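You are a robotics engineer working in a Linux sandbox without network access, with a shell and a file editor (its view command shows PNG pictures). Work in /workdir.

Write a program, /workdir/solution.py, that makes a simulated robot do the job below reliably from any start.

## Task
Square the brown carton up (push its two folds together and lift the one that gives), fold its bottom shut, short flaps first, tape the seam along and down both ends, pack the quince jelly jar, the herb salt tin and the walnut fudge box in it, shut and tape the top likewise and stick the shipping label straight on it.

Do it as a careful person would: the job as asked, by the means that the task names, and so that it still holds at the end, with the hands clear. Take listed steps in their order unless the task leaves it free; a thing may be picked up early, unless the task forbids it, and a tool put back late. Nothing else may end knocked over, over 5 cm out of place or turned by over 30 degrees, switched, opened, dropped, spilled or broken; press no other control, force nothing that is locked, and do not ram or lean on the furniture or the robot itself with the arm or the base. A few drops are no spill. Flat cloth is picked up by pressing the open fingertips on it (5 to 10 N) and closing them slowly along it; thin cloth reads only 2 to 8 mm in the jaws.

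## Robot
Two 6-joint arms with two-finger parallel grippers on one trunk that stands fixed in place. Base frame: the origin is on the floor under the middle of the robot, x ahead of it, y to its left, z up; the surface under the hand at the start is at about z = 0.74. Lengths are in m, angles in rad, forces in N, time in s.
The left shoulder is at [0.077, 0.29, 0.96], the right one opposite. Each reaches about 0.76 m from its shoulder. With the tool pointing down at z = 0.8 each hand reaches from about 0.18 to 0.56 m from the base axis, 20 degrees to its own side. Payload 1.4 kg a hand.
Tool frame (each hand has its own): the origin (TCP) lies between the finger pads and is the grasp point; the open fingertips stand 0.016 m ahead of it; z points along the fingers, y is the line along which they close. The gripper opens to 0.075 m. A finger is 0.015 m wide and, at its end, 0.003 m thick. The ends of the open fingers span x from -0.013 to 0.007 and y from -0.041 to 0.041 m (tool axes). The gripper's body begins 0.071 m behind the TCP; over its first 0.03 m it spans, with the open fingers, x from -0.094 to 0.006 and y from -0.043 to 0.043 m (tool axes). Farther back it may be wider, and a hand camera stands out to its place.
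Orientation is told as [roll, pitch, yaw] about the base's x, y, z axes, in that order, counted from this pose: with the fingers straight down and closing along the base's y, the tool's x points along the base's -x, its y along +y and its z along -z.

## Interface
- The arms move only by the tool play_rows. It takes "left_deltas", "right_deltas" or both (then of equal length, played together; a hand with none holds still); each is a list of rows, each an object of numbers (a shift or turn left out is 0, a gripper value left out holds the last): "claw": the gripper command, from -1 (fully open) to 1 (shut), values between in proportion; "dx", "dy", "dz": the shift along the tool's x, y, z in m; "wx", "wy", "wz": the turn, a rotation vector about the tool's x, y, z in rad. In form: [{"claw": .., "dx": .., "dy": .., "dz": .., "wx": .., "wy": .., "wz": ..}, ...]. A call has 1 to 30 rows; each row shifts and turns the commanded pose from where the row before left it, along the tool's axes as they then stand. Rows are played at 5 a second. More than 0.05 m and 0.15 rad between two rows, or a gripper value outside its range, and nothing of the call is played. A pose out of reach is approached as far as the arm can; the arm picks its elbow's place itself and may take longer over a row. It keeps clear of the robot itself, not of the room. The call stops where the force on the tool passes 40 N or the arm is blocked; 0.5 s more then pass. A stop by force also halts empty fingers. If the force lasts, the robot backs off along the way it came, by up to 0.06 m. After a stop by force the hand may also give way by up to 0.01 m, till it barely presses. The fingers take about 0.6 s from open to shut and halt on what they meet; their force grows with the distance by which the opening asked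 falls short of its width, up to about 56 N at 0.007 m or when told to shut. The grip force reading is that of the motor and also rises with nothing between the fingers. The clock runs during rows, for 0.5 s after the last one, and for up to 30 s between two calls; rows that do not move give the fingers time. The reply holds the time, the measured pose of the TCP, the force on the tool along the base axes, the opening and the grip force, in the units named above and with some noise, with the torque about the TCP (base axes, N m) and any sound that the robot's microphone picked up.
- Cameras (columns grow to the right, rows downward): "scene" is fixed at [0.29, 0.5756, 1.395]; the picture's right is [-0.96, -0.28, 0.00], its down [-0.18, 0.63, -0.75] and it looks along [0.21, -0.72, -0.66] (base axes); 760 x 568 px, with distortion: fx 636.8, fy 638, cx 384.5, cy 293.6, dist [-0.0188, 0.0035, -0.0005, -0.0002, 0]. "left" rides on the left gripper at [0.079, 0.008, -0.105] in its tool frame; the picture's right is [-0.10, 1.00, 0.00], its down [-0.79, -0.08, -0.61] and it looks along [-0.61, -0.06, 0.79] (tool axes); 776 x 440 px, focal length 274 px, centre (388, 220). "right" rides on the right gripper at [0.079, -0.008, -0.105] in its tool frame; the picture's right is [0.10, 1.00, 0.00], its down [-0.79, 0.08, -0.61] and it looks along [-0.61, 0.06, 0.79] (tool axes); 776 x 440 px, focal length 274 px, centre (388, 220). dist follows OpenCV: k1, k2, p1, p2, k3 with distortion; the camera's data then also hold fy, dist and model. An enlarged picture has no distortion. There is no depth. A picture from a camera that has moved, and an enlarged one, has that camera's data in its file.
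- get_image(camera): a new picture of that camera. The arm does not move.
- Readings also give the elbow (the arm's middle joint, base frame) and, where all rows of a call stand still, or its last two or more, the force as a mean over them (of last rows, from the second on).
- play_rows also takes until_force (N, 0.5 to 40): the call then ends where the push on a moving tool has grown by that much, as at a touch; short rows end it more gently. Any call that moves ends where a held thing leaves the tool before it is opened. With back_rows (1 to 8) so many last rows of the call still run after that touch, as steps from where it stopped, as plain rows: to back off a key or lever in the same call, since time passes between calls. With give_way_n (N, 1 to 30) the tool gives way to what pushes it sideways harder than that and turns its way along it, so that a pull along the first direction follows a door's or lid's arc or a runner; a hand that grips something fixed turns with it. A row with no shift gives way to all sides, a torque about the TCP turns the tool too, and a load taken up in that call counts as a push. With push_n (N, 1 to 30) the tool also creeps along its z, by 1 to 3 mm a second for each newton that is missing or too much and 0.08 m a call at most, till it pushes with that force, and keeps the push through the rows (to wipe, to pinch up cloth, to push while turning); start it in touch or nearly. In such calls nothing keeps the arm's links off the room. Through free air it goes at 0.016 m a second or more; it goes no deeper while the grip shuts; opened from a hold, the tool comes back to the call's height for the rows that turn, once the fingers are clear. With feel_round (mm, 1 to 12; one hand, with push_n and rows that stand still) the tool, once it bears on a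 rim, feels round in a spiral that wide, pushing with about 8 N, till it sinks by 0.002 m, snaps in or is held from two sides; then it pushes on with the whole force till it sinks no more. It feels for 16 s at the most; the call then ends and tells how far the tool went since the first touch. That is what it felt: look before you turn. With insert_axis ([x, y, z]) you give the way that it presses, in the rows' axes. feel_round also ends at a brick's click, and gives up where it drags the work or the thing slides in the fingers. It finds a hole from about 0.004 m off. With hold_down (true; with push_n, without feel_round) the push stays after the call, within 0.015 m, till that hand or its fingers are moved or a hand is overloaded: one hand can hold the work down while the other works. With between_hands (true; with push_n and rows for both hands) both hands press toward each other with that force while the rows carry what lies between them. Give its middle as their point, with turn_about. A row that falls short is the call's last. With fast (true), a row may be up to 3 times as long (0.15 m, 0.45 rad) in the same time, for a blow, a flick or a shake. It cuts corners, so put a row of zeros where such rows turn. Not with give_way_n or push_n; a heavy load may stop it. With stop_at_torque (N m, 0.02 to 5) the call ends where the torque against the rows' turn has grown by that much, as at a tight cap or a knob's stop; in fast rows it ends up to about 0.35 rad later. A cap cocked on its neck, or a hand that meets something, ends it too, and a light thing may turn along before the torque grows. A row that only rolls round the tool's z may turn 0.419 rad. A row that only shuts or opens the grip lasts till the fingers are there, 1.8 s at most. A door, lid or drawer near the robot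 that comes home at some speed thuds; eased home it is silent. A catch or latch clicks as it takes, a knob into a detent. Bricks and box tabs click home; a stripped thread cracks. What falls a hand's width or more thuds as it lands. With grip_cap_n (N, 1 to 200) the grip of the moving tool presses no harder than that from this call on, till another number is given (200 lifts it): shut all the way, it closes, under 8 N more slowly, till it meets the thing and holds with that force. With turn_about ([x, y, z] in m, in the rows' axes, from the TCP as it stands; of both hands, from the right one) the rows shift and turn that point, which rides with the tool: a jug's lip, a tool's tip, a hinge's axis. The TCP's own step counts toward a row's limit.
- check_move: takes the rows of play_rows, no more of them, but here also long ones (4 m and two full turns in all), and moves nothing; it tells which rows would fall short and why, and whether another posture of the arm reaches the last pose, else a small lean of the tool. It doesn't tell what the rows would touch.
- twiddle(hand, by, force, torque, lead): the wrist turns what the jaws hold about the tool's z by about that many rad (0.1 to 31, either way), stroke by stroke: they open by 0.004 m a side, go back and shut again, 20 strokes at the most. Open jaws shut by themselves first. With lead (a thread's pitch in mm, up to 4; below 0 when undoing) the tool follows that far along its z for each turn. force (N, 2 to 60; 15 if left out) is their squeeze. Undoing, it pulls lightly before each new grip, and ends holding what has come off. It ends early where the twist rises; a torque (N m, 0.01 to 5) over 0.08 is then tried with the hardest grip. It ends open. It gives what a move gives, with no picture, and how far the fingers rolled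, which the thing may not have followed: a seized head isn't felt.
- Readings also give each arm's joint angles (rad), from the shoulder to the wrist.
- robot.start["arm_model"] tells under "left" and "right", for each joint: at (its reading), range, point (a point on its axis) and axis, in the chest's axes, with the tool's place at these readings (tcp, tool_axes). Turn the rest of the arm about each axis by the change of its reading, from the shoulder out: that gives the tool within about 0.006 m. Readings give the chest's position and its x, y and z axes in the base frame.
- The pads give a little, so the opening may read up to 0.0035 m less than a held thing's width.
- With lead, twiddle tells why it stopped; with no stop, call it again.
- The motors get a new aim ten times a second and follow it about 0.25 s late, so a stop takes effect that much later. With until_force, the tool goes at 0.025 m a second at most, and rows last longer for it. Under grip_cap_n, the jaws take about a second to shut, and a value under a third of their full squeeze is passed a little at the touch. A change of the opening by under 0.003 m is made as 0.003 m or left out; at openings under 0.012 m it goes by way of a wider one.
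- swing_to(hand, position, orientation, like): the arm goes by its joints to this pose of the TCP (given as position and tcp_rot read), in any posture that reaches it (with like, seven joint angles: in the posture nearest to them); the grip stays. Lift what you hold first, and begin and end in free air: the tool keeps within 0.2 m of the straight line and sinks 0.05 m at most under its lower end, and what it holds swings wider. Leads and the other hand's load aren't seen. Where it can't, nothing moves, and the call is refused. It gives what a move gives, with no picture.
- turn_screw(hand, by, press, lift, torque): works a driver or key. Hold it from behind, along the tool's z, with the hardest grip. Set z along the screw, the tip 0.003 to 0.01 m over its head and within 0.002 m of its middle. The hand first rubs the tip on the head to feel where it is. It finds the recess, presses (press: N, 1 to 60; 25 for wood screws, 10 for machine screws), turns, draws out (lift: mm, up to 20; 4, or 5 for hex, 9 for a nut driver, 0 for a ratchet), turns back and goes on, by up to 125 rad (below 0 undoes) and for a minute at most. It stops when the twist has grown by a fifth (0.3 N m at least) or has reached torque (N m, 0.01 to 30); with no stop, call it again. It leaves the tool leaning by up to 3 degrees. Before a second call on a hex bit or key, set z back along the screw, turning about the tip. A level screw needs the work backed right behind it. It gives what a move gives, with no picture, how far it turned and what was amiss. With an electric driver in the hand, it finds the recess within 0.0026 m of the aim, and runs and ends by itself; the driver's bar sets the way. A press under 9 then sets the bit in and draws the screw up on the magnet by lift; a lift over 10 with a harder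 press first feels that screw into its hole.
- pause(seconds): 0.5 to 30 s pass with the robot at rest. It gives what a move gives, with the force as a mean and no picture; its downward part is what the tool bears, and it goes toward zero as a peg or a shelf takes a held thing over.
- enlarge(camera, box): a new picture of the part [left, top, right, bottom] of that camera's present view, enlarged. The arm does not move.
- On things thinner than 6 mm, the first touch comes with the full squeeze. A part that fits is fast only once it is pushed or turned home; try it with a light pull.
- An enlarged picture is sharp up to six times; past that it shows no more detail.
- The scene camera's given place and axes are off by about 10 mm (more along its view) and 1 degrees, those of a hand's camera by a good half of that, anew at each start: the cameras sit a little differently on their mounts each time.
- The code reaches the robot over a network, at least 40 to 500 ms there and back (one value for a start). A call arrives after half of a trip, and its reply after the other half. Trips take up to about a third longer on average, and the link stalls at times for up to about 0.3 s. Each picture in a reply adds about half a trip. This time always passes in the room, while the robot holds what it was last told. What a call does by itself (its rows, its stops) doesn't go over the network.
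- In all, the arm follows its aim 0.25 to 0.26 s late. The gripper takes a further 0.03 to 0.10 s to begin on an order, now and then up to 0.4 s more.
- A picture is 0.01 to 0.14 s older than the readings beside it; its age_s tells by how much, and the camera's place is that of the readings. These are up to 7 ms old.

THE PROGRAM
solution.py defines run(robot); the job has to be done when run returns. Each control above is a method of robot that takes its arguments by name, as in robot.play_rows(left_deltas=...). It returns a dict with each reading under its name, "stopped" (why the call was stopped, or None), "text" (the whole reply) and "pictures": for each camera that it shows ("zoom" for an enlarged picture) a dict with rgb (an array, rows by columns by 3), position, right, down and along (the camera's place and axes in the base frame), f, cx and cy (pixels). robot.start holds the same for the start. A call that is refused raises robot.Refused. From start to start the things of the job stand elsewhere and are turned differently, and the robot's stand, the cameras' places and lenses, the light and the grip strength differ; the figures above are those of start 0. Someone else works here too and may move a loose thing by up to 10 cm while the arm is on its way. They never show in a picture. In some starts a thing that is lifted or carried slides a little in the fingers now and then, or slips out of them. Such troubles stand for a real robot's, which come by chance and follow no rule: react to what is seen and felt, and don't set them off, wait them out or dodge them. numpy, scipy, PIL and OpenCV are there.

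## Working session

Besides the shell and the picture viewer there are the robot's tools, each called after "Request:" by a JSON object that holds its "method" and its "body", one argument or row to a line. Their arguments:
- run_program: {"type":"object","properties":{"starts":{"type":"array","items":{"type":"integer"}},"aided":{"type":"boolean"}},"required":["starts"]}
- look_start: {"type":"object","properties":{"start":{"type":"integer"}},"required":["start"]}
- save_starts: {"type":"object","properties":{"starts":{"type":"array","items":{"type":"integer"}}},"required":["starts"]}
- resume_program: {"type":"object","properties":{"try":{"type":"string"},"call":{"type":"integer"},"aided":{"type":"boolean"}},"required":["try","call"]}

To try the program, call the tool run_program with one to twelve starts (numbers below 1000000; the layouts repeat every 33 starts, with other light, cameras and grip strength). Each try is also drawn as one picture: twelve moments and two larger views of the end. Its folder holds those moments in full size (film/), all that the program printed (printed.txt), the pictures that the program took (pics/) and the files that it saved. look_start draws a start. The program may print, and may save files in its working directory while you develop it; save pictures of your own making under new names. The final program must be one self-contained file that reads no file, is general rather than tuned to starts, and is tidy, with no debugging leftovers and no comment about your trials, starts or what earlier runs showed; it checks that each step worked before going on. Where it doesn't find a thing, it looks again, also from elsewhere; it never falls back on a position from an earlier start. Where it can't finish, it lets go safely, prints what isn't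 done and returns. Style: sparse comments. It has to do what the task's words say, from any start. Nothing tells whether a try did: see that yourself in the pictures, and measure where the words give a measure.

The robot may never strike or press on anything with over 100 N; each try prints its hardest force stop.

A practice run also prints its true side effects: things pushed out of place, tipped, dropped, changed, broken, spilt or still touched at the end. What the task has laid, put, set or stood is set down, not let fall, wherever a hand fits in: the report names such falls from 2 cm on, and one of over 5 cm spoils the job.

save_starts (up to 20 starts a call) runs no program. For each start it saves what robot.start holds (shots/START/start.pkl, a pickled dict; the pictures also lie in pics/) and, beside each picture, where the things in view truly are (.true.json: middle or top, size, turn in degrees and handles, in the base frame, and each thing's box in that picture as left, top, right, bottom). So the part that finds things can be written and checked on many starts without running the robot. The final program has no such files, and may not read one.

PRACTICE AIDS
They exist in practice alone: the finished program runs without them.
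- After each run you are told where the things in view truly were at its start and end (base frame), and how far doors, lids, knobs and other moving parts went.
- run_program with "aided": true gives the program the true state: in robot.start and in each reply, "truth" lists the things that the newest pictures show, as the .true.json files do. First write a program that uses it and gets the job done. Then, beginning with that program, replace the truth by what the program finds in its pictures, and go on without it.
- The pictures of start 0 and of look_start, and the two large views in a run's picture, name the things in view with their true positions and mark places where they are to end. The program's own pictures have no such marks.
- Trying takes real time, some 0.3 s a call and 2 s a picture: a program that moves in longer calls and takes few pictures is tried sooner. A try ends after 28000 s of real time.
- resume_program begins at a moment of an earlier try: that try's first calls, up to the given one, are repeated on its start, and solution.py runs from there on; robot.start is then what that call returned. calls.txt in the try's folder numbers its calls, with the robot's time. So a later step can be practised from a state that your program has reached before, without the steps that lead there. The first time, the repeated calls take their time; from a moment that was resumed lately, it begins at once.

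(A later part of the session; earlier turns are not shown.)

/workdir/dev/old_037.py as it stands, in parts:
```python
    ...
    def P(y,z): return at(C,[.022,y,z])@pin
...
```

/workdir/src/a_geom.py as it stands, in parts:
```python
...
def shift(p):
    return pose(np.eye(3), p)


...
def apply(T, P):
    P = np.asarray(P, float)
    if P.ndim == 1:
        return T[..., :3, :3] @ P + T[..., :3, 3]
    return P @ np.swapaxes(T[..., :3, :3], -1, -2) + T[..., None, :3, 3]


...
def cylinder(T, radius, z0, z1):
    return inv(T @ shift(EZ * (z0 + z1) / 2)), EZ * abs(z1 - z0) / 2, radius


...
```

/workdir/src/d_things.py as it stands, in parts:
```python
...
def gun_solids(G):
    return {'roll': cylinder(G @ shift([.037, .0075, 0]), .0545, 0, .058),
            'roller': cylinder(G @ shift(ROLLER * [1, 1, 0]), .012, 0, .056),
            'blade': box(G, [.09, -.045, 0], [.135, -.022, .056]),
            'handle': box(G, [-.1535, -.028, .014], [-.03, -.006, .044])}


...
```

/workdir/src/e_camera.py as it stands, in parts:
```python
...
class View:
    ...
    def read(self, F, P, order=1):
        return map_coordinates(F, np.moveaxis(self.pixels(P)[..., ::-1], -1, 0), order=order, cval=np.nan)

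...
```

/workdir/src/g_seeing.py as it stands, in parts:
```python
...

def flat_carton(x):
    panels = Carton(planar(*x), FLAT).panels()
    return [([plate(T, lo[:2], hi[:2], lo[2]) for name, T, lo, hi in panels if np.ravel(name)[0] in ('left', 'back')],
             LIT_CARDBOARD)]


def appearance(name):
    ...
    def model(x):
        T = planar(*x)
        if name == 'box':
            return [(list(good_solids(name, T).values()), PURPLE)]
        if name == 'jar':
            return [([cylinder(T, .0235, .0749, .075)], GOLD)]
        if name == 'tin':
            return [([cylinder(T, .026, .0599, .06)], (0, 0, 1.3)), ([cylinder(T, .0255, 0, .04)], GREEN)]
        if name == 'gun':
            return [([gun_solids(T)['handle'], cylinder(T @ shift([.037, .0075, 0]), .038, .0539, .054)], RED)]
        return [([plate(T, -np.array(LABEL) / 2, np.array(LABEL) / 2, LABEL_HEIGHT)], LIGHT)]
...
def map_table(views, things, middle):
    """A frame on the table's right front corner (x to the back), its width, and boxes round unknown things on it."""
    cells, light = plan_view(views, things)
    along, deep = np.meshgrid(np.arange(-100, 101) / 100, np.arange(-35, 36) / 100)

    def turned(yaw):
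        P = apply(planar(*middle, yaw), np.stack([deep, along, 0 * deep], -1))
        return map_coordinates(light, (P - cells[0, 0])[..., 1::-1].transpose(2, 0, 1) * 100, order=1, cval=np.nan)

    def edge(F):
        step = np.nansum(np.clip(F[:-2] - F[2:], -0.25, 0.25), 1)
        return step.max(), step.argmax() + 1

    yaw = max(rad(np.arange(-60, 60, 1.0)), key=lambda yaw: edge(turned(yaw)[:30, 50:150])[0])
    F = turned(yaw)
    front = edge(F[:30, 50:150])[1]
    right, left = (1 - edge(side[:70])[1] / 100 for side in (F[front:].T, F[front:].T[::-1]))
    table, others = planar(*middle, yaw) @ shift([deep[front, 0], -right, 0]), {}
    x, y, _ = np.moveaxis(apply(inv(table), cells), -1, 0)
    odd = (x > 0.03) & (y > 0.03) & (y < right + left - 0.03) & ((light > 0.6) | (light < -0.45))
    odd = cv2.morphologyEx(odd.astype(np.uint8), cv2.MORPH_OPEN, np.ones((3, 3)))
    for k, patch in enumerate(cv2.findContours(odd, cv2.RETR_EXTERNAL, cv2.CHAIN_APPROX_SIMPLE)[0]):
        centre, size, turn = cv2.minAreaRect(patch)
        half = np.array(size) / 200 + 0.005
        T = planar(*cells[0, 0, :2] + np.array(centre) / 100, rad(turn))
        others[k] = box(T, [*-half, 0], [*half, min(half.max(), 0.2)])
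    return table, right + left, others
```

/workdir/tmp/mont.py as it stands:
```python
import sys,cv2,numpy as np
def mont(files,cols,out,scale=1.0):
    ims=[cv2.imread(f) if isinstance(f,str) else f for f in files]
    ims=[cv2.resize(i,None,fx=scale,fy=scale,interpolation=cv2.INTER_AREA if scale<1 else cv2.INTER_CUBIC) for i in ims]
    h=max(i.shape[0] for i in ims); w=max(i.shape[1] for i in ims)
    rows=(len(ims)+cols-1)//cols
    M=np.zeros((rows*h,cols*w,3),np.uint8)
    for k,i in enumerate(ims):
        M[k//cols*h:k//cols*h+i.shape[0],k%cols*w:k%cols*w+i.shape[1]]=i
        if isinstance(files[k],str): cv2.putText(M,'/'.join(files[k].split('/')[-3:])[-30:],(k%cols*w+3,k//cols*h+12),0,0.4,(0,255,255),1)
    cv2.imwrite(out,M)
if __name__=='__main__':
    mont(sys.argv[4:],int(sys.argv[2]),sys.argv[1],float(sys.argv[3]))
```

View /workdir/tmp/m.png

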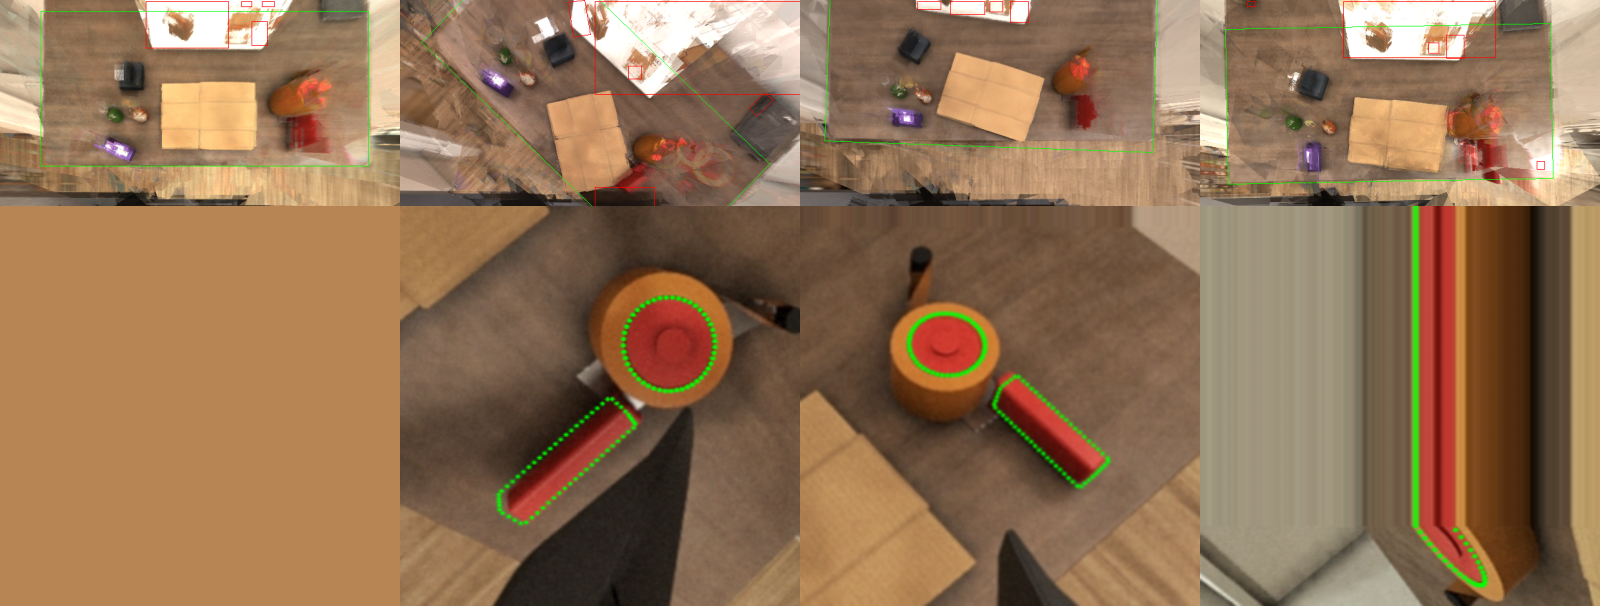

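```bash
cd /workdir; python - <<'E'
s=open('src/g_seeing.py').read()
a=s.index("    x, y, _ = np.moveaxis(apply(inv(table), cells)")
s=s[:a]+'''    P = apply(inv(table), cells)
    on = (P[..., 0] > 0.03) & (P[..., 1] > 0.03) & (P[..., 1] < right + left - 0.03) & (cells[..., 0] > 0.2)
    odd = cv2.morphologyEx(np.uint8(on & ((light > 0.6) | (light < -0.45))), cv2.MORPH_OPEN, np.ones((5, 5)))
    count, patches = cv2.connectedComponents(odd)
    for k in range(1, count):
        lo, hi = P[patches == k].min(0), P[patches == k].max(0)
        others[k] = box(table, lo, hi + EZ * min((hi - lo).max() / 2, 0.2))
    return table, right + left, others
'''
s=s.replace("cylinder(T, .0235, .0749, .075)","disc(T, .0235, .073)").replace("cylinder(T, .026, .0599, .06)","disc(T, .0265, .059)")
s=s.replace("[gun_solids(T)['handle'], cylinder(T @ shift([.037, .0075, 0]), .038, .0539, .054)]","[box(T, [-.149, -.027, .014], [-.026, -.007, .044]), disc(T @ shift([.037, .008, 0]), .0365, .053)]")
s=s.replace("def flat_carton","def disc(T, radius, z):\n    return cylinder(T, radius, z - 1e-4, z)\n\n\ndef flat_carton")
open('src/g_seeing.py','w').write(s)
E
python -W ignore tmp/v6.py; cat dev/old_037.py | cut -c1-260
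```

```text
3 jar [ 0.5 -1.2 -0. ] 0.67 [[0.8, 1.0, -1.0, 0.6, -0.3, -0.2, 0.8]]
3 gun [0.7 0.5 0.4] 0.41 [[0.77, 1.3, 0.4, -0.0, 0.2, -0.8, -0.1], [0.73, 0.2, -1.2, 0.4, -1.4, -1.9, 0.9]]
0.6066501140594482 2 1.27
24 jar [-2.2 -1.7  0. ] 0.45 [[0.75, 1.6, -2.3, -1.0, 0.1, -2.4, 2.4]]
24 gun [-0.1  2.   0.6] 0.63 [[0.91, 0.2, 3.2, 0.6, -0.9, -0.5, -0.0], [0.91, -1.1, 2.3, 0.8, -0.6, -0.6, 0.4]]
0.5902137756347656 3 1.3
23 jar [-1.5 -1.9  0. ] 0.52 [[0.78, 0.9, -2.2, -0.8, 0.3, -1.2, 0.9]]
23 gun [-0.2  2.2  1. ] 0.48 [[0.81, 2.1, 1.5, 0.4, -0.5, -0.7, 0.4], [0.8, -0.1, -0.5, 1.7, -2.3, -1.4, 0.7]]
0.7660980224609375 4 1.27
10 jar [ 1.9 -1.8  0. ] 0.75 [[0.87, 1.0, -1.1, 1.3, -2.5, -0.2, -0.2]]
10 gun [-0.9  1.2  1.3] 0.54 [[0.74, 0.9, 2.8, -1.2, 0.1, -1.0, -0.6], [0.81, -0.5, 2.1, 2.2, 0.4, -0.5, 0.5]]
0.4876706600189209 2 1.26
import sys; sys.path.insert(0,'/workdir/dev')
from lab import *
def run(robot): start(robot,go2c,'/workdir/runs/036_start3/mark_square.pkl')
PAD=np.array([.003,-OPEN/2,.011]); REST=np.array([0,-.1,1.7,1.1,1.57,0])
def stage(g,F,c=None,**k): return F,g.solids(carton=(c or g.carton).solids(),**k)
def pick(g,tag,h,stages,fam,point,w=0,room=.015,skip=-.01):
    O,cost=fam; P=hand_points(w); H=pose(O,-O@point); k,m=best_of(h,H,stages,P[P[:,2]<skip],0,cost,room); told(tag,H[k],m); need(m>.3,tag); return H[k]
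def truegun(g,cam='right'):
    g.call('get_image',camera=cam); t=g.truth['red tape gun']; print('  gun',t['centre'],t['yaw'],t.get('tilt'),t.get('foot_top_z'),g['right'].width,g['right'].felt)
def go(g):
    g.cheat_cal(); t=g.truth['brown carton']
    g.truth.setdefault('red tape gun',dict(centre=[.464,-.54,.769],yaw=0,size=[0,0,0])); g.things.update(true_solids(g.truth))
    c=Carton(planar(*t['centre'][:2],rad(t['yaw'])),rad(2)); g.believe(c)
    G0=planar(.464,-.54,0); G1=planar(.35,-.675,rad(27)); hold=shift([-.06,-.017,.012]); up=shift(EZ*.06)
    H=hold@pick(g,'gun','right',[(u@G@hold,g.solids(without=['gun'])) for G in (G0,G1) for u in (np.eye(4),up)],variants(axes([.4,0,-1],-EX),(EY,12)),TIP,.05)
    g.travel(right=up@G0@H,left=fk('left',REST),jaws={'right':.055,'left':0}); truegun(g)
    g.move(right=G0@H,step=.02); g.settle('right'); g.grip('right',0); truegun(g)
    g.move(right=shift(EZ*.04)@G0@H,step=.015,pushes={'right':4*EZ}); g.peek('lifted',hands=['right']); g.call('pause',seconds=.5); truegun(g)
    g.move(right=[between(shift(EZ*.04)@G0,shift(EZ*.04)@G1,t)@H for t in (.5,1)]); truegun(g)
    g.move(right=G1@H,step=.01,pushes={'right':0*EZ}); g.grip('right',.055); g.move(right=up@G1@H); truegun(g); g.things['gun']=gun_solids(G1); g.mark('staged',G1=G1)
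    go1(g)
def go1(g):
    c=g.carton; C=c.frame; D=shift([0,-.09,0])@C; F={'left':shift([-.111,0,0]),'right':shift([.256,0,0])}; H={}
    def S(h,X,out=0,up=0): return X@shift([SIDE[h]*out,0,up])@F[h]
    for h in HANDS:
        N=axes([.35,0,-1],-EX) if h=='left' else np.array([axes([0,0,-1],EX),axes([.5,0,-1],-EY)])
        H[h]=pick(g,'slide '+h,h,[stage(g,S(h,C,.008,.04)),stage(g,S(h,C,.008)),stage(g,S(h,D),c.but(D))],variants(N,(EY,15),(EX,45),(EZ,20)),TIP)
    def both(X,out=0,up=0): return {h:S(h,X,out,up)@H[h] for h in HANDS}
    def sq(X,f,d): return {h:-SIDE[h]*X[:3,0]*f-EZ*d for h in HANDS}
    g.travel(**both(C,.008,.04),jaws={'right':0}); g.move(**both(C,.008,.002),step=.015,pushes=sq(C,0,1)); g.peek('down')
    g.move(**both(C,0,.002),step=.005,pushes=sq(C,2,1)); g.peek('squeezed')
    g.move(**both(D,0,.002),step=.012); g.peek('slid',c.but(D))
    g.move(**both(D,.01,.002),step=.01,pushes=sq(C,0,0)); g.move(**both(D,.01,.04)); c=g.peek('off'); g.mark('slid')
    go2(g)
def go2(g):
    c=g.carton; C=c.frame; ex,ey=C[:3,0],C[:3,1]
    pin=pick(g,'pin','left',[(at(C,[.022,y,z]),g.solids(without=['carton'])) for y,z in ((-.117,.004),(-.145,.03))],variants(axes([.4,.62,-1],-EX),(EX,7),([0,.85,.53],30),(EZ,12)),TIP,room=.012)
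    def P(y,z): return at(C,[.022,y,z])@pin
    def fold(t,out=0,up=0):
        a=rad(np.interp(t,[2,5,18,50,100],[22,23,40,40,22])); W=c.but(frame=C,angle=rad(t)).wall('right')[0]
        return pose(C[:3,:3]@axes([-np.sin(a),0,-np.cos(a)],-EY),apply(W,[np.interp(t,[15,50,110,140],[.1415,.1285,.1285,.135]),-.072,-CARD])+out*ex+up*EZ)
    pad=pick(g,'pad','right',[(fold(*t),g.solids(without=['carton'])) for t in ((2,.01,.035),(2,.01),(18,),(50,),(48,.02,.04),(105,))],variants(np.eye(3),(EY,55),(EZ,14),(EX,7)),PAD,OPEN,.012)
    def R(*a): return fold(*a)@pad
    g['right'].point=PAD
    g.travel(left=P(-.145,.03),right=R(2,.01,.035),jaws={'left':0,'right':OPEN})
    g.move(left=P(-.138,.012),right=R(2,.01,.015))
    g.move(left=P(-.136,.007),right=R(2,.006),step=.005); g.peek('before')
    g.move(left=P(-.117,.007),step=.005)
    g.move(left=P(-.117,.004),step=.005,pushes={'left':-8*EZ+2*ey}); c=g.peek('pin'); C=c.frame
    g.move(right=R(2),step=.005,pushes={'right':-2*ex-.4*ey})
    g.move(right=[R(t) for t in np.linspace(2,55,40)[1:]],step=.02,turn=.1); c=g.peek('arc',c.but(angle=rad(55))); g.check(c.angle>.7,'open')
    g.move(right=[R(t) for t in np.linspace(55,103,10)[1:]],step=.02,turn=.1); g.peek('arc',c.but(angle=rad(103)))
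    g.move(right=[R(t,.004) for t in np.linspace(103,48,8)[1:]]+[R(48,.02,.04)],step=.025,pushes={'right':0*EZ}); g.press(left=0*EZ)
    g.move(left=P(-.15,.03)); c=g.peek('half',c.but(angle=rad(48))); g.mark('half'); go2b(g)
SLANT=np.array([-.017,0,.001])
def go2b(g):
    c=g.carton; ex=c.frame[:3,0]; d=.02; c2=c.but(shift(ex*d)@c.frame); A=shift([-.111,-.02,.002]); up=shift(-ex*.008+EZ*.03); left=shift(-ex*.008)
    def low(c,*ts): return [(at(c.frame@A,[0,0,0]),{k:v for k,v in g.solids(carton=c.but(angle=t).solids()).items() if k!='table'}) for t in ts]
    cost=lambda R:.25*off(R,[.5,.3,-1])+2*np.maximum(0,off(R,-EZ)-1)
    H=told('shift',*choose('left',low(c,c.angle)+[stage(g,up@c.frame@A)],cost))
    H2=told('stop',*choose('left',low(c2,c.angle,1.63),lambda R:cost(R)+.15*np.arccos(np.clip((np.einsum('nij,ij->n',R,H[:3,:3])-1)/2,-1,1))))
    g.travel(left=up@c.frame@A@H2,right=fk('right',REST),jaws={'right':0})
    g.move(left=left@c.frame@A@H2,step=.012,pushes={'left':-1*EZ}); g.move(left=c2.frame@A@H2,step=.012,pushes={'left':-1*EZ+1.5*ex}); c=g.peek('shifted',c2); C=c.frame; ex=C[:3,0]
    def fold(t,out=0):
        W=c.but(angle=t).wall('back')[0]; return pose(C[:3,:3]@ry(-np.interp(t,[.8,2.4],[-.25,.05])),apply(W,[-.002,-.02,-.003]))@shift(unit([1,0,1])*out)
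    K=pick(g,'hook','right',[stage(g,fold(t,.02),c.but(angle=t)) for t in (c.angle,1.7,2.5)],variants(axes(-EZ,EX),([1,0,-1],28),([1,0,1],58)),SLANT,skip=1); g['right'].point=SLANT
    g.travel(right=fold(c.angle,.025)@K)
    def push(t,r,f): return (C[:3,:3]@ry(-t))@[-r,0,f]
    g.move(right=fold(c.angle)@K,left=g['left'].aim,step=.01,pushes={'right':push(c.angle,2,.7),'left':2*ex-2*EZ}); g.peek('touch')
    g.move(right=[fold(t)@K for t in np.linspace(c.angle,1.2,5)],step=.015,pushes={'right':push(1.2,2.5,1.3)}); g.peek('69',c.but(angle=1.2))
    g.move(right=[fold(t)@K for t in np.linspace(1.2,1.6,5)],step=.015,pushes={'right':push(1.6,4.5,1.7)}); g.peek('92',c.but(angle=1.6))
    g.press(left=-EZ*.5); g.move(left=[shift(-ex*.01+EZ*.005)@g['left'].aim,shift(-ex*.01+EZ*.005)@g['left'].aim@shift(-EZ*.03)],pushes={'left':0*EZ}); g.travel(left=fk('left',REST)); g.peek('alone')
    top=rad(139)
    g.move(right=[fold(t)@K for t in np.linspace(1.6,top,12)],step=.02,pushes={'right':push(top,1.5,2)}); g.check(g.peek('over',c.but(angle=top)).angle>2.2,'over')
    g.move(right=[fold(t)@K for t in np.linspace(top,rad(85),8)]+[fold(rad(85),.03)@K],step=.025,pushes={'right':0*EZ})
    c=g.peek('square',c.but(angle=rad(90))); g.mark('square'); g['right'].point=TIP
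    g.check(abs(c.angle-np.pi/2)<.2,'square')
    go3(g)
def go2c(g):
    c=g.carton; C=c.frame
    def fold(t,out=0):
        W=c.but(angle=t).wall('back')[0]; return pose(C[:3,:3]@ry(-np.interp(t,[.8,2.4],[-.25,.05])),apply(W,[-.002,0,-.003]))@shift(unit([1,0,1])*out)
    K=pick(g,'hook','right',[stage(g,fold(t,.02),c.but(angle=t)) for t in (c.angle,1.7,2.6)],variants(axes(-EZ,EX),([1,0,-1],28),([1,0,1],58)),SLANT,skip=1); g['right'].point=SLANT
    def push(t,r,f): return (C[:3,:3]@ry(-t))@[-r,0,f]
    g.move(right=fold(c.angle,.015)@K); g.move(right=fold(c.angle)@K,step=.01,pushes={'right':push(c.angle,4,.7)}); top=rad(149)
    g.move(right=[fold(t)@K for t in np.linspace(c.angle,top,12)],step=.02,pushes={'right':push(top,1.5,2.3)}); g.check(g.peek('over',c.but(angle=top)).angle>2.2,'over')
    g.move(right=[fold(t)@K for t in np.linspace(top,rad(92),8)]+[fold(rad(92),.03)@K],step=.025,pushes={'right':0*EZ})
    c=g.peek('square',c.but(angle=rad(90))); g.mark('square'); g['right'].point=TIP
    g.check(abs(c.angle-np.pi/2)<.1,'square'); go3(g)
def go3(g):
    c=g.carton; C=c.frame; ex,ey=C[:3,0],C[:3,1]; F={}; H={}
    for h in HANDS: F[h]=pose(C[:3,:3],apply(c.wall(h)[0],[SHORT/2,-.04,-CARD]))
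    pivot=(F['left'][:3,3]+F['right'][:3,3])/2; lift=.12
    def hung(a): return c.but(shift(pivot+EZ*lift*min(1,a))@pose(rotv(-ex*a))@shift(-pivot)@C)
    for h in HANDS:
        out=shift(ex*SIDE[h]*.025)
        H[h]=told(h,*choose(h,[stage(g,out@F[h])]+[stage(g,shift(EZ*lift*min(1,a))@F[h],hung(a)) for a in (0,.7,1.57)],lambda R:.4*off(R,[-SIDE[h],0,0])))
    def both(out,up): return {h:shift(ex*SIDE[h]*out+EZ*up)@F[h]@H[h] for h in HANDS}
    g.travel(**both(.025,0),jaws={'right':0}); g.move(**both(.004,0),step=.01); g.settle(*HANDS)
    def sq(f,w=0): return {h:-SIDE[h]*ex*f+EZ*w for h in HANDS}
    g.move(**both(0,0),step=.005,pushes=sq(5)); g.peek('squeezed')
    for up in (.04,.08,.12):
        g.move(**both(0,up),step=.012,pushes=sq(5,.3)); g.peek(f'up {up}',hung(up*13),frame=C)
    g.mark('hang',F=F,H=H)
```

```bash
cd /workdir; cat dev/old_044.py | cut -c1-260 | head -90; echo -------; cat dev/old_066.py | cut -c1-260
```

```text
import sys; sys.path.insert(0,'/workdir/dev')
from lab import *
def run(robot): start(robot,go,'/workdir/runs/035_start3/mark_half.pkl')
REST=np.array([0,-.1,1.7,1.1,1.57,0])
def pinches(slants,places,depth):
    L=np.array([(a,u,s) for a in slants for u in places for s in (-1,1)]); a,u,s=L.T
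    z=np.c_[np.sin(rad(a)),-np.cos(rad(a)),0*a]; y=s[:,None]*EZ; R=np.stack([np.cross(y,z),y,z],-1)
    return L,pose(R,np.c_[u,0*u+FLAP-depth,0*u]-R@TIP)
EDGE=np.array([0,.053+FLAP,0])
def tilted(E,t): return E@pose(rx(-t))@shift(-EDGE)
def stage(g,c,k,bend,out=0,hand=None):
    c=c.but(flaps={k:bend}); return c.flap(*k)@shift(EY*out),g.solids(hand,carton=c.solids(without=[k]))
def standing(c,M,yaw,th,up=0):
    s=c.but(tilted(planar(0,0,yaw),np.pi/2),th); return s.but(shift([*(M-s.middle()[:2]),up])@s.frame)
def go(g):
    g.things['gun']=gun_solids(g.keep['G1'])
    c=g.carton; k=('back','bottom'); j=('front','bottom'); E0=c.frame@shift(EDGE); th=c.angle
    M=np.array([.45,-.18]); up=shift(EZ*.03); L,H=pinches(range(-48,49,8),(-.06,-.03,0,.03,.06),.035); P=hand_points(.02); best=(-9,); B=rad(-18)
    for h,yaw,b0 in (('right',rad(135),rad(-40)),('right',rad(135),rad(-50))):
        S=standing(c,M,yaw,th); E1=S.frame@shift(EDGE)@pose(rx(np.pi/2))
        steps=[(tilted(E0,0),b0),(tilted(E0,B-b0),B),(up@tilted(between(E0,E1,.5),rad(50)),B),(up@tilted(E1,rad(72)),B),(tilted(E1,rad(72)),B),(S.frame,B)]
        shear=[standing(c,M,yaw,rad(t),.006) for t in np.linspace(deg(th),150,12)]
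        A=c.flap(*k)@shift(EY*FLAP)@pose(rx(b0))@shift([0,-FLAP,-.022]); st=[(shift(EZ*.015-c.frame[:3,1]*.035)@A,g.solids(carton=c.solids([k])))]+[stage(g,c.but(F),k,b) for F,b in steps]+[stage(g,s,k,B) for s in (shear[5],shear[-1])]
        i,m=best_of(h,H,st,P,0,abs(L[:,1])*2+abs(L[:,0])*.002,.012); print(h,L[i],m)
        if m>best[0]: best=(m,h,yaw,S,steps,shear,H[i],A@H[i])
    m,h,yaw,S,steps,shear,HR,A=best; need(m>.3,'pinch'); o=other_of(h)
    def R(F,b): return {h:c.but(F).flap(*k,b)@HR}
    g['right'].point=TIP
    g.travel(**{o:fk(o,REST),h:shift(EZ*.015-c.frame[:3,1]*.035)@A},jaws={h:OPEN,o:.05}); g.move(**{h:A},step=.015); g.peek('round',hands=[h])
    b0=steps[0][1]; rel=np.linspace(-b0,0,7); path=[]; ws=[]
    for r in rel:
        t=(-b0-r)*.7; F=c.but(tilted(E0,t)).flap(*k,-(-b0-r)*.3); w=.035*np.sin(r)+.004
        path.append(F@shift(EY*FLAP)@pose(rx(-r))@shift([0,-FLAP,-(w-.004)/2])@HR); ws.append(w)
    g.play({h:[between(A,path[0],.5),path[0],path[0]]+path+[path[-1]]*2},{h:[ws[0]+.004]*3+ws[1:-1]+[0]}); g.peek('closed',hands=[h]); print(g[h].width)
    g.move(**{h:[R(*s)[h] for s in steps[2:4]]},step=.03); g.peek('hang',hands=[h])
    g.move(**R(*steps[4]),step=.02); g.move(**R(*steps[5]),step=.02); c2=g.peek('stand',S,hands=[h]); print('   want',describe(S)); g.mark('stand',HR=HR)
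    g.check(c2.frame[2,1]<-.9,'stand')
    st=[stage(g,c2,j,B,d,o) for d in (.04,0)]+[stage(g,s,j,B) for s in (shear[5],shear[-1])]
    i,m=best_of(o,H,st,P,0,abs(L[:,1])*2+abs(L[:,0])*.002,.012); print(o,L[i],m); HL=H[i]; why(o,HL,st,P)
    A=c2.flap(*j,0)@shift(EY*FLAP)@pose(rx(B))@shift(-EY*FLAP)@HL
    g.travel(**{o:A@shift(-EZ*.05)},jaws={o:.06}); g.move(**{o:A},step=.02); g.move(**{o:c2.flap(*j,B)@HL},jaws={o:0}); g.peek('both'); print(g[o].width)
    def both(ss): return {o:[s.flap(*j,B)@HL for s in ss],h:[s.flap(*k,B)@HR for s in ss]}
    g.move(**both(shear[:1]),step=.01); g.peek('up')
    g.move(**both(shear[1:6]),step=.02); g.peek('mid',shear[5]); g.move(**both(shear[6:]),step=.02); g.peek('over',shear[-1])
    g.move(**both(shear[:5:-1]+[standing(c,M,yaw,rad(88),u) for u in (.006,0)]),step=.02); g.peek('back',standing(c,M,yaw,rad(88)))
    g.play({h:[g[h].aim]*3 for h in HANDS},{h:.05 for h in HANDS}); g.move(**{h:shift(EZ*.012)@g[h].aim@shift(-EZ*.075) for h in HANDS}); g.peek('free'); g.mark('square'); go2(g)
W=.04
def padders(g,keys,angles,r=.055):
    c=g.carton; sq=c.but(angle=np.pi/2); L=np.array([(a,b,s) for a in range(-48,49,8) for b in range(0,61,6) for s in (-1,1)]); a,b,s=L.T
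    z=np.c_[np.sin(rad(a)),-np.cos(rad(a)),0*a]; y=s[:,None]*EZ; R=rx(-rad(b))@np.stack([np.cross(y,z),y,z],-1)
    pts=np.c_[0*s+.003,-s*W/2,0*s+.014]; O=pose(R,-(R@pts[...,None])[...,0]); P=hand_points(W); P=P[P[:,2]<-.012]
    mid={h:c.flap(*keys[h],0)[:3,3] for h in HANDS}; F={}
    for h in HANDS: F[h]=pose(axes(mid[other_of(h)]-mid[h],c.flap(*keys[h],0)[:3,0]),mid[h])
    def spot(h,a,out=0,up=0): return F[h]@shift(rx(rad(a))@[0,r+up,-CARD/2-out])
    def state(a): return c.but(flaps={k:rad(a) for k in keys.values()})
    H={}
    for h in HANDS*2:
        o=other_of(h); st=[(spot(h,*t),{**g.solids(carton=state(t[0]).solids([keys[h]])),**(arm_solids(o,spot(o,*t)@H[o],W) if o in H else {})}) for t in [(0,.025,.03)]+[(a,) for a in angles]]
        i,m=best_of(h,O,st,P,0,np.abs(a)*.003+np.abs(b-15)*.006,.015); H[h]=O[i]; g[h].point=pts[i]; print(h,L[i],m)
    return (lambda aa,*t:{h:[spot(h,a,*t)@H[h] for a in aa] for h in keys}),state,lambda a,f:{h:F[h][:3,:3]@rx(rad(a))@EZ*f for h in HANDS}
def go2(g):
    keys={'left':('right','bottom'),'right':('left','bottom')}
    P,state,push=padders(g,keys,(0,45,90,120))
    g.travel(**{h:p[0] for h,p in P([0],.025,.03).items()},jaws={h:W for h in HANDS}); g.move(**P([0],.008),step=.015); g.settle(*HANDS); g.peek('there'); a0=0
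    for a,f in ((8,2.5),(30,3.3),(55,3.3),(75,3.3),(95,3.3),(115,3.3),(140,3.3)):
        g.move(**P(np.linspace(a0,a,4)),step=.012,pushes=push(a,f)); a0=a; c=g.peek(f'{a}',state(a)); g.check(c.angle>1.15 and min(c.flaps[k] for k in keys.values())>rad(a-45),'square')
    g.move(**P(np.linspace(a0,65,8)),step=.02,pushes=push(0,0)); g.peek('released',state(85))
    g.mark('short')
-------
import sys; sys.path.insert(0,'/workdir/dev')
from lab import *
def run(robot): start(robot,go,'/workdir/runs/064_start3/mark_gun.pkl')
REST=np.array([0,-.1,1.7,1.1,1.57,0])
BODY={k:v for k,v in FIXTURES.items() if k!='table'}
def lid(c): return c.frame@pose(np.c_[EX,EZ,-EY],inv(c.frame)[:3,:3]@(c.middle()-c.frame[:3,3])-EY*LID)
def quarter(g,stage,x,y,az,N=7,turn=65):
    c=g.carton; B=lid(c); p=apply(B,[0,0,-.07]); P0=planar(*p[:2],heading(B[:3,0]),p[2]); rel=inv(P0)@c.frame
    z1=(.816,.81)[stage]; top=(.888,.853)[stage]; P1=planar(x,y,rad(az),z1)
    def level(t,z): P=between(P0,P1,t); P[2,3]=z; return P
    def carton(P,a): return g.solids(carton=c.but(P@pose(rx(rad(a)))@rel).solids())
    way=[(P0,0,0),(level(.15,(p[2]+top)/2+.005),.15*turn,.15*turn),(level(.5,top),.55*turn,.55*turn),(level(1,top-.015),turn,turn),(P1,turn,90)]; H={}
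    for h in HANDS:
        n=EX*SIDE[h]; F=shift(-n*.1085)
        st=[(P0@shift(-n*.02)@F,carton(P0,0))]+[s for P,a,b in way for T in [P@pose(rx(rad(a)))@F] for s in ((T,carton(P,b)),(T,BODY,P[:3,:3]@n*7))]
        H[h]=F@told(h,*choose(h,st,lambda R:.3*np.abs(off(R,n)-rad(55))),P0)
    def both(P,a,out=0): return {h:P@pose(rx(rad(a)))@shift(-EX*SIDE[h]*out)@H[h] for h in HANDS}
    def sq(P,f,w=0): return {h:P[:3,0]*SIDE[h]*f+EZ*w for h in HANDS}
    def see(tag):
        g.call('get_image',camera='scene'); c2=true_carton(g.newest) or c; B2=lid(c2)
        print(f'[{g.n}]',tag,'mid',mm(c2.middle()),'x',B2[:3,0].round(2),f'turn {deg(np.arctan2(B2[2,1],B2[2,2])):.0f}',*[f"{h[0]} on {mm(apply(inv(B2)@g[h].now(),TIP))} e {mm(P0[:3,:3].T@(apply(g[h].now(),TIP)-apply(g[h].aim,TIP)))}" for h in HANDS])
    g.travel(**both(P0,0,.02),jaws={h:0 for h in HANDS}); g.move(**both(P0,0,.004),step=.01); g.settle(*HANDS)
    g.move(**both(P0,0),step=.005,pushes=sq(P0,N)); see('squeezed'); del g.things['carton']
    for P,a,b in way[1:]:
        T=both(P,a); n=max(len(timed([g[h].aim,T[h]],.015,.09)) for h in HANDS); A={h:g[h].aim for h in HANDS}
        g.play({h:[between(A[h]@shift(TIP),T[h]@shift(TIP),(k+1)/n)@shift(-TIP) for k in range(n)] for h in HANDS},pushes=sq(P,N,.6*(b<90))); see(f'turn {a:.0f}')
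    g.press(**sq(P1,0)); g.move(**both(P1,turn,.025),step=.012); return g.peek('free',c.but(P1@pose(rx(np.pi/2))@rel),frame=P1)
def go(g):
    g.peek('start'); c=quarter(g,0,.42,-.18,112); g.mark('side'); g.check(abs(c.frame[2,1])<.1,'side')
    c=quarter(g,1,.43,-.185,115); g.mark('upright')
```

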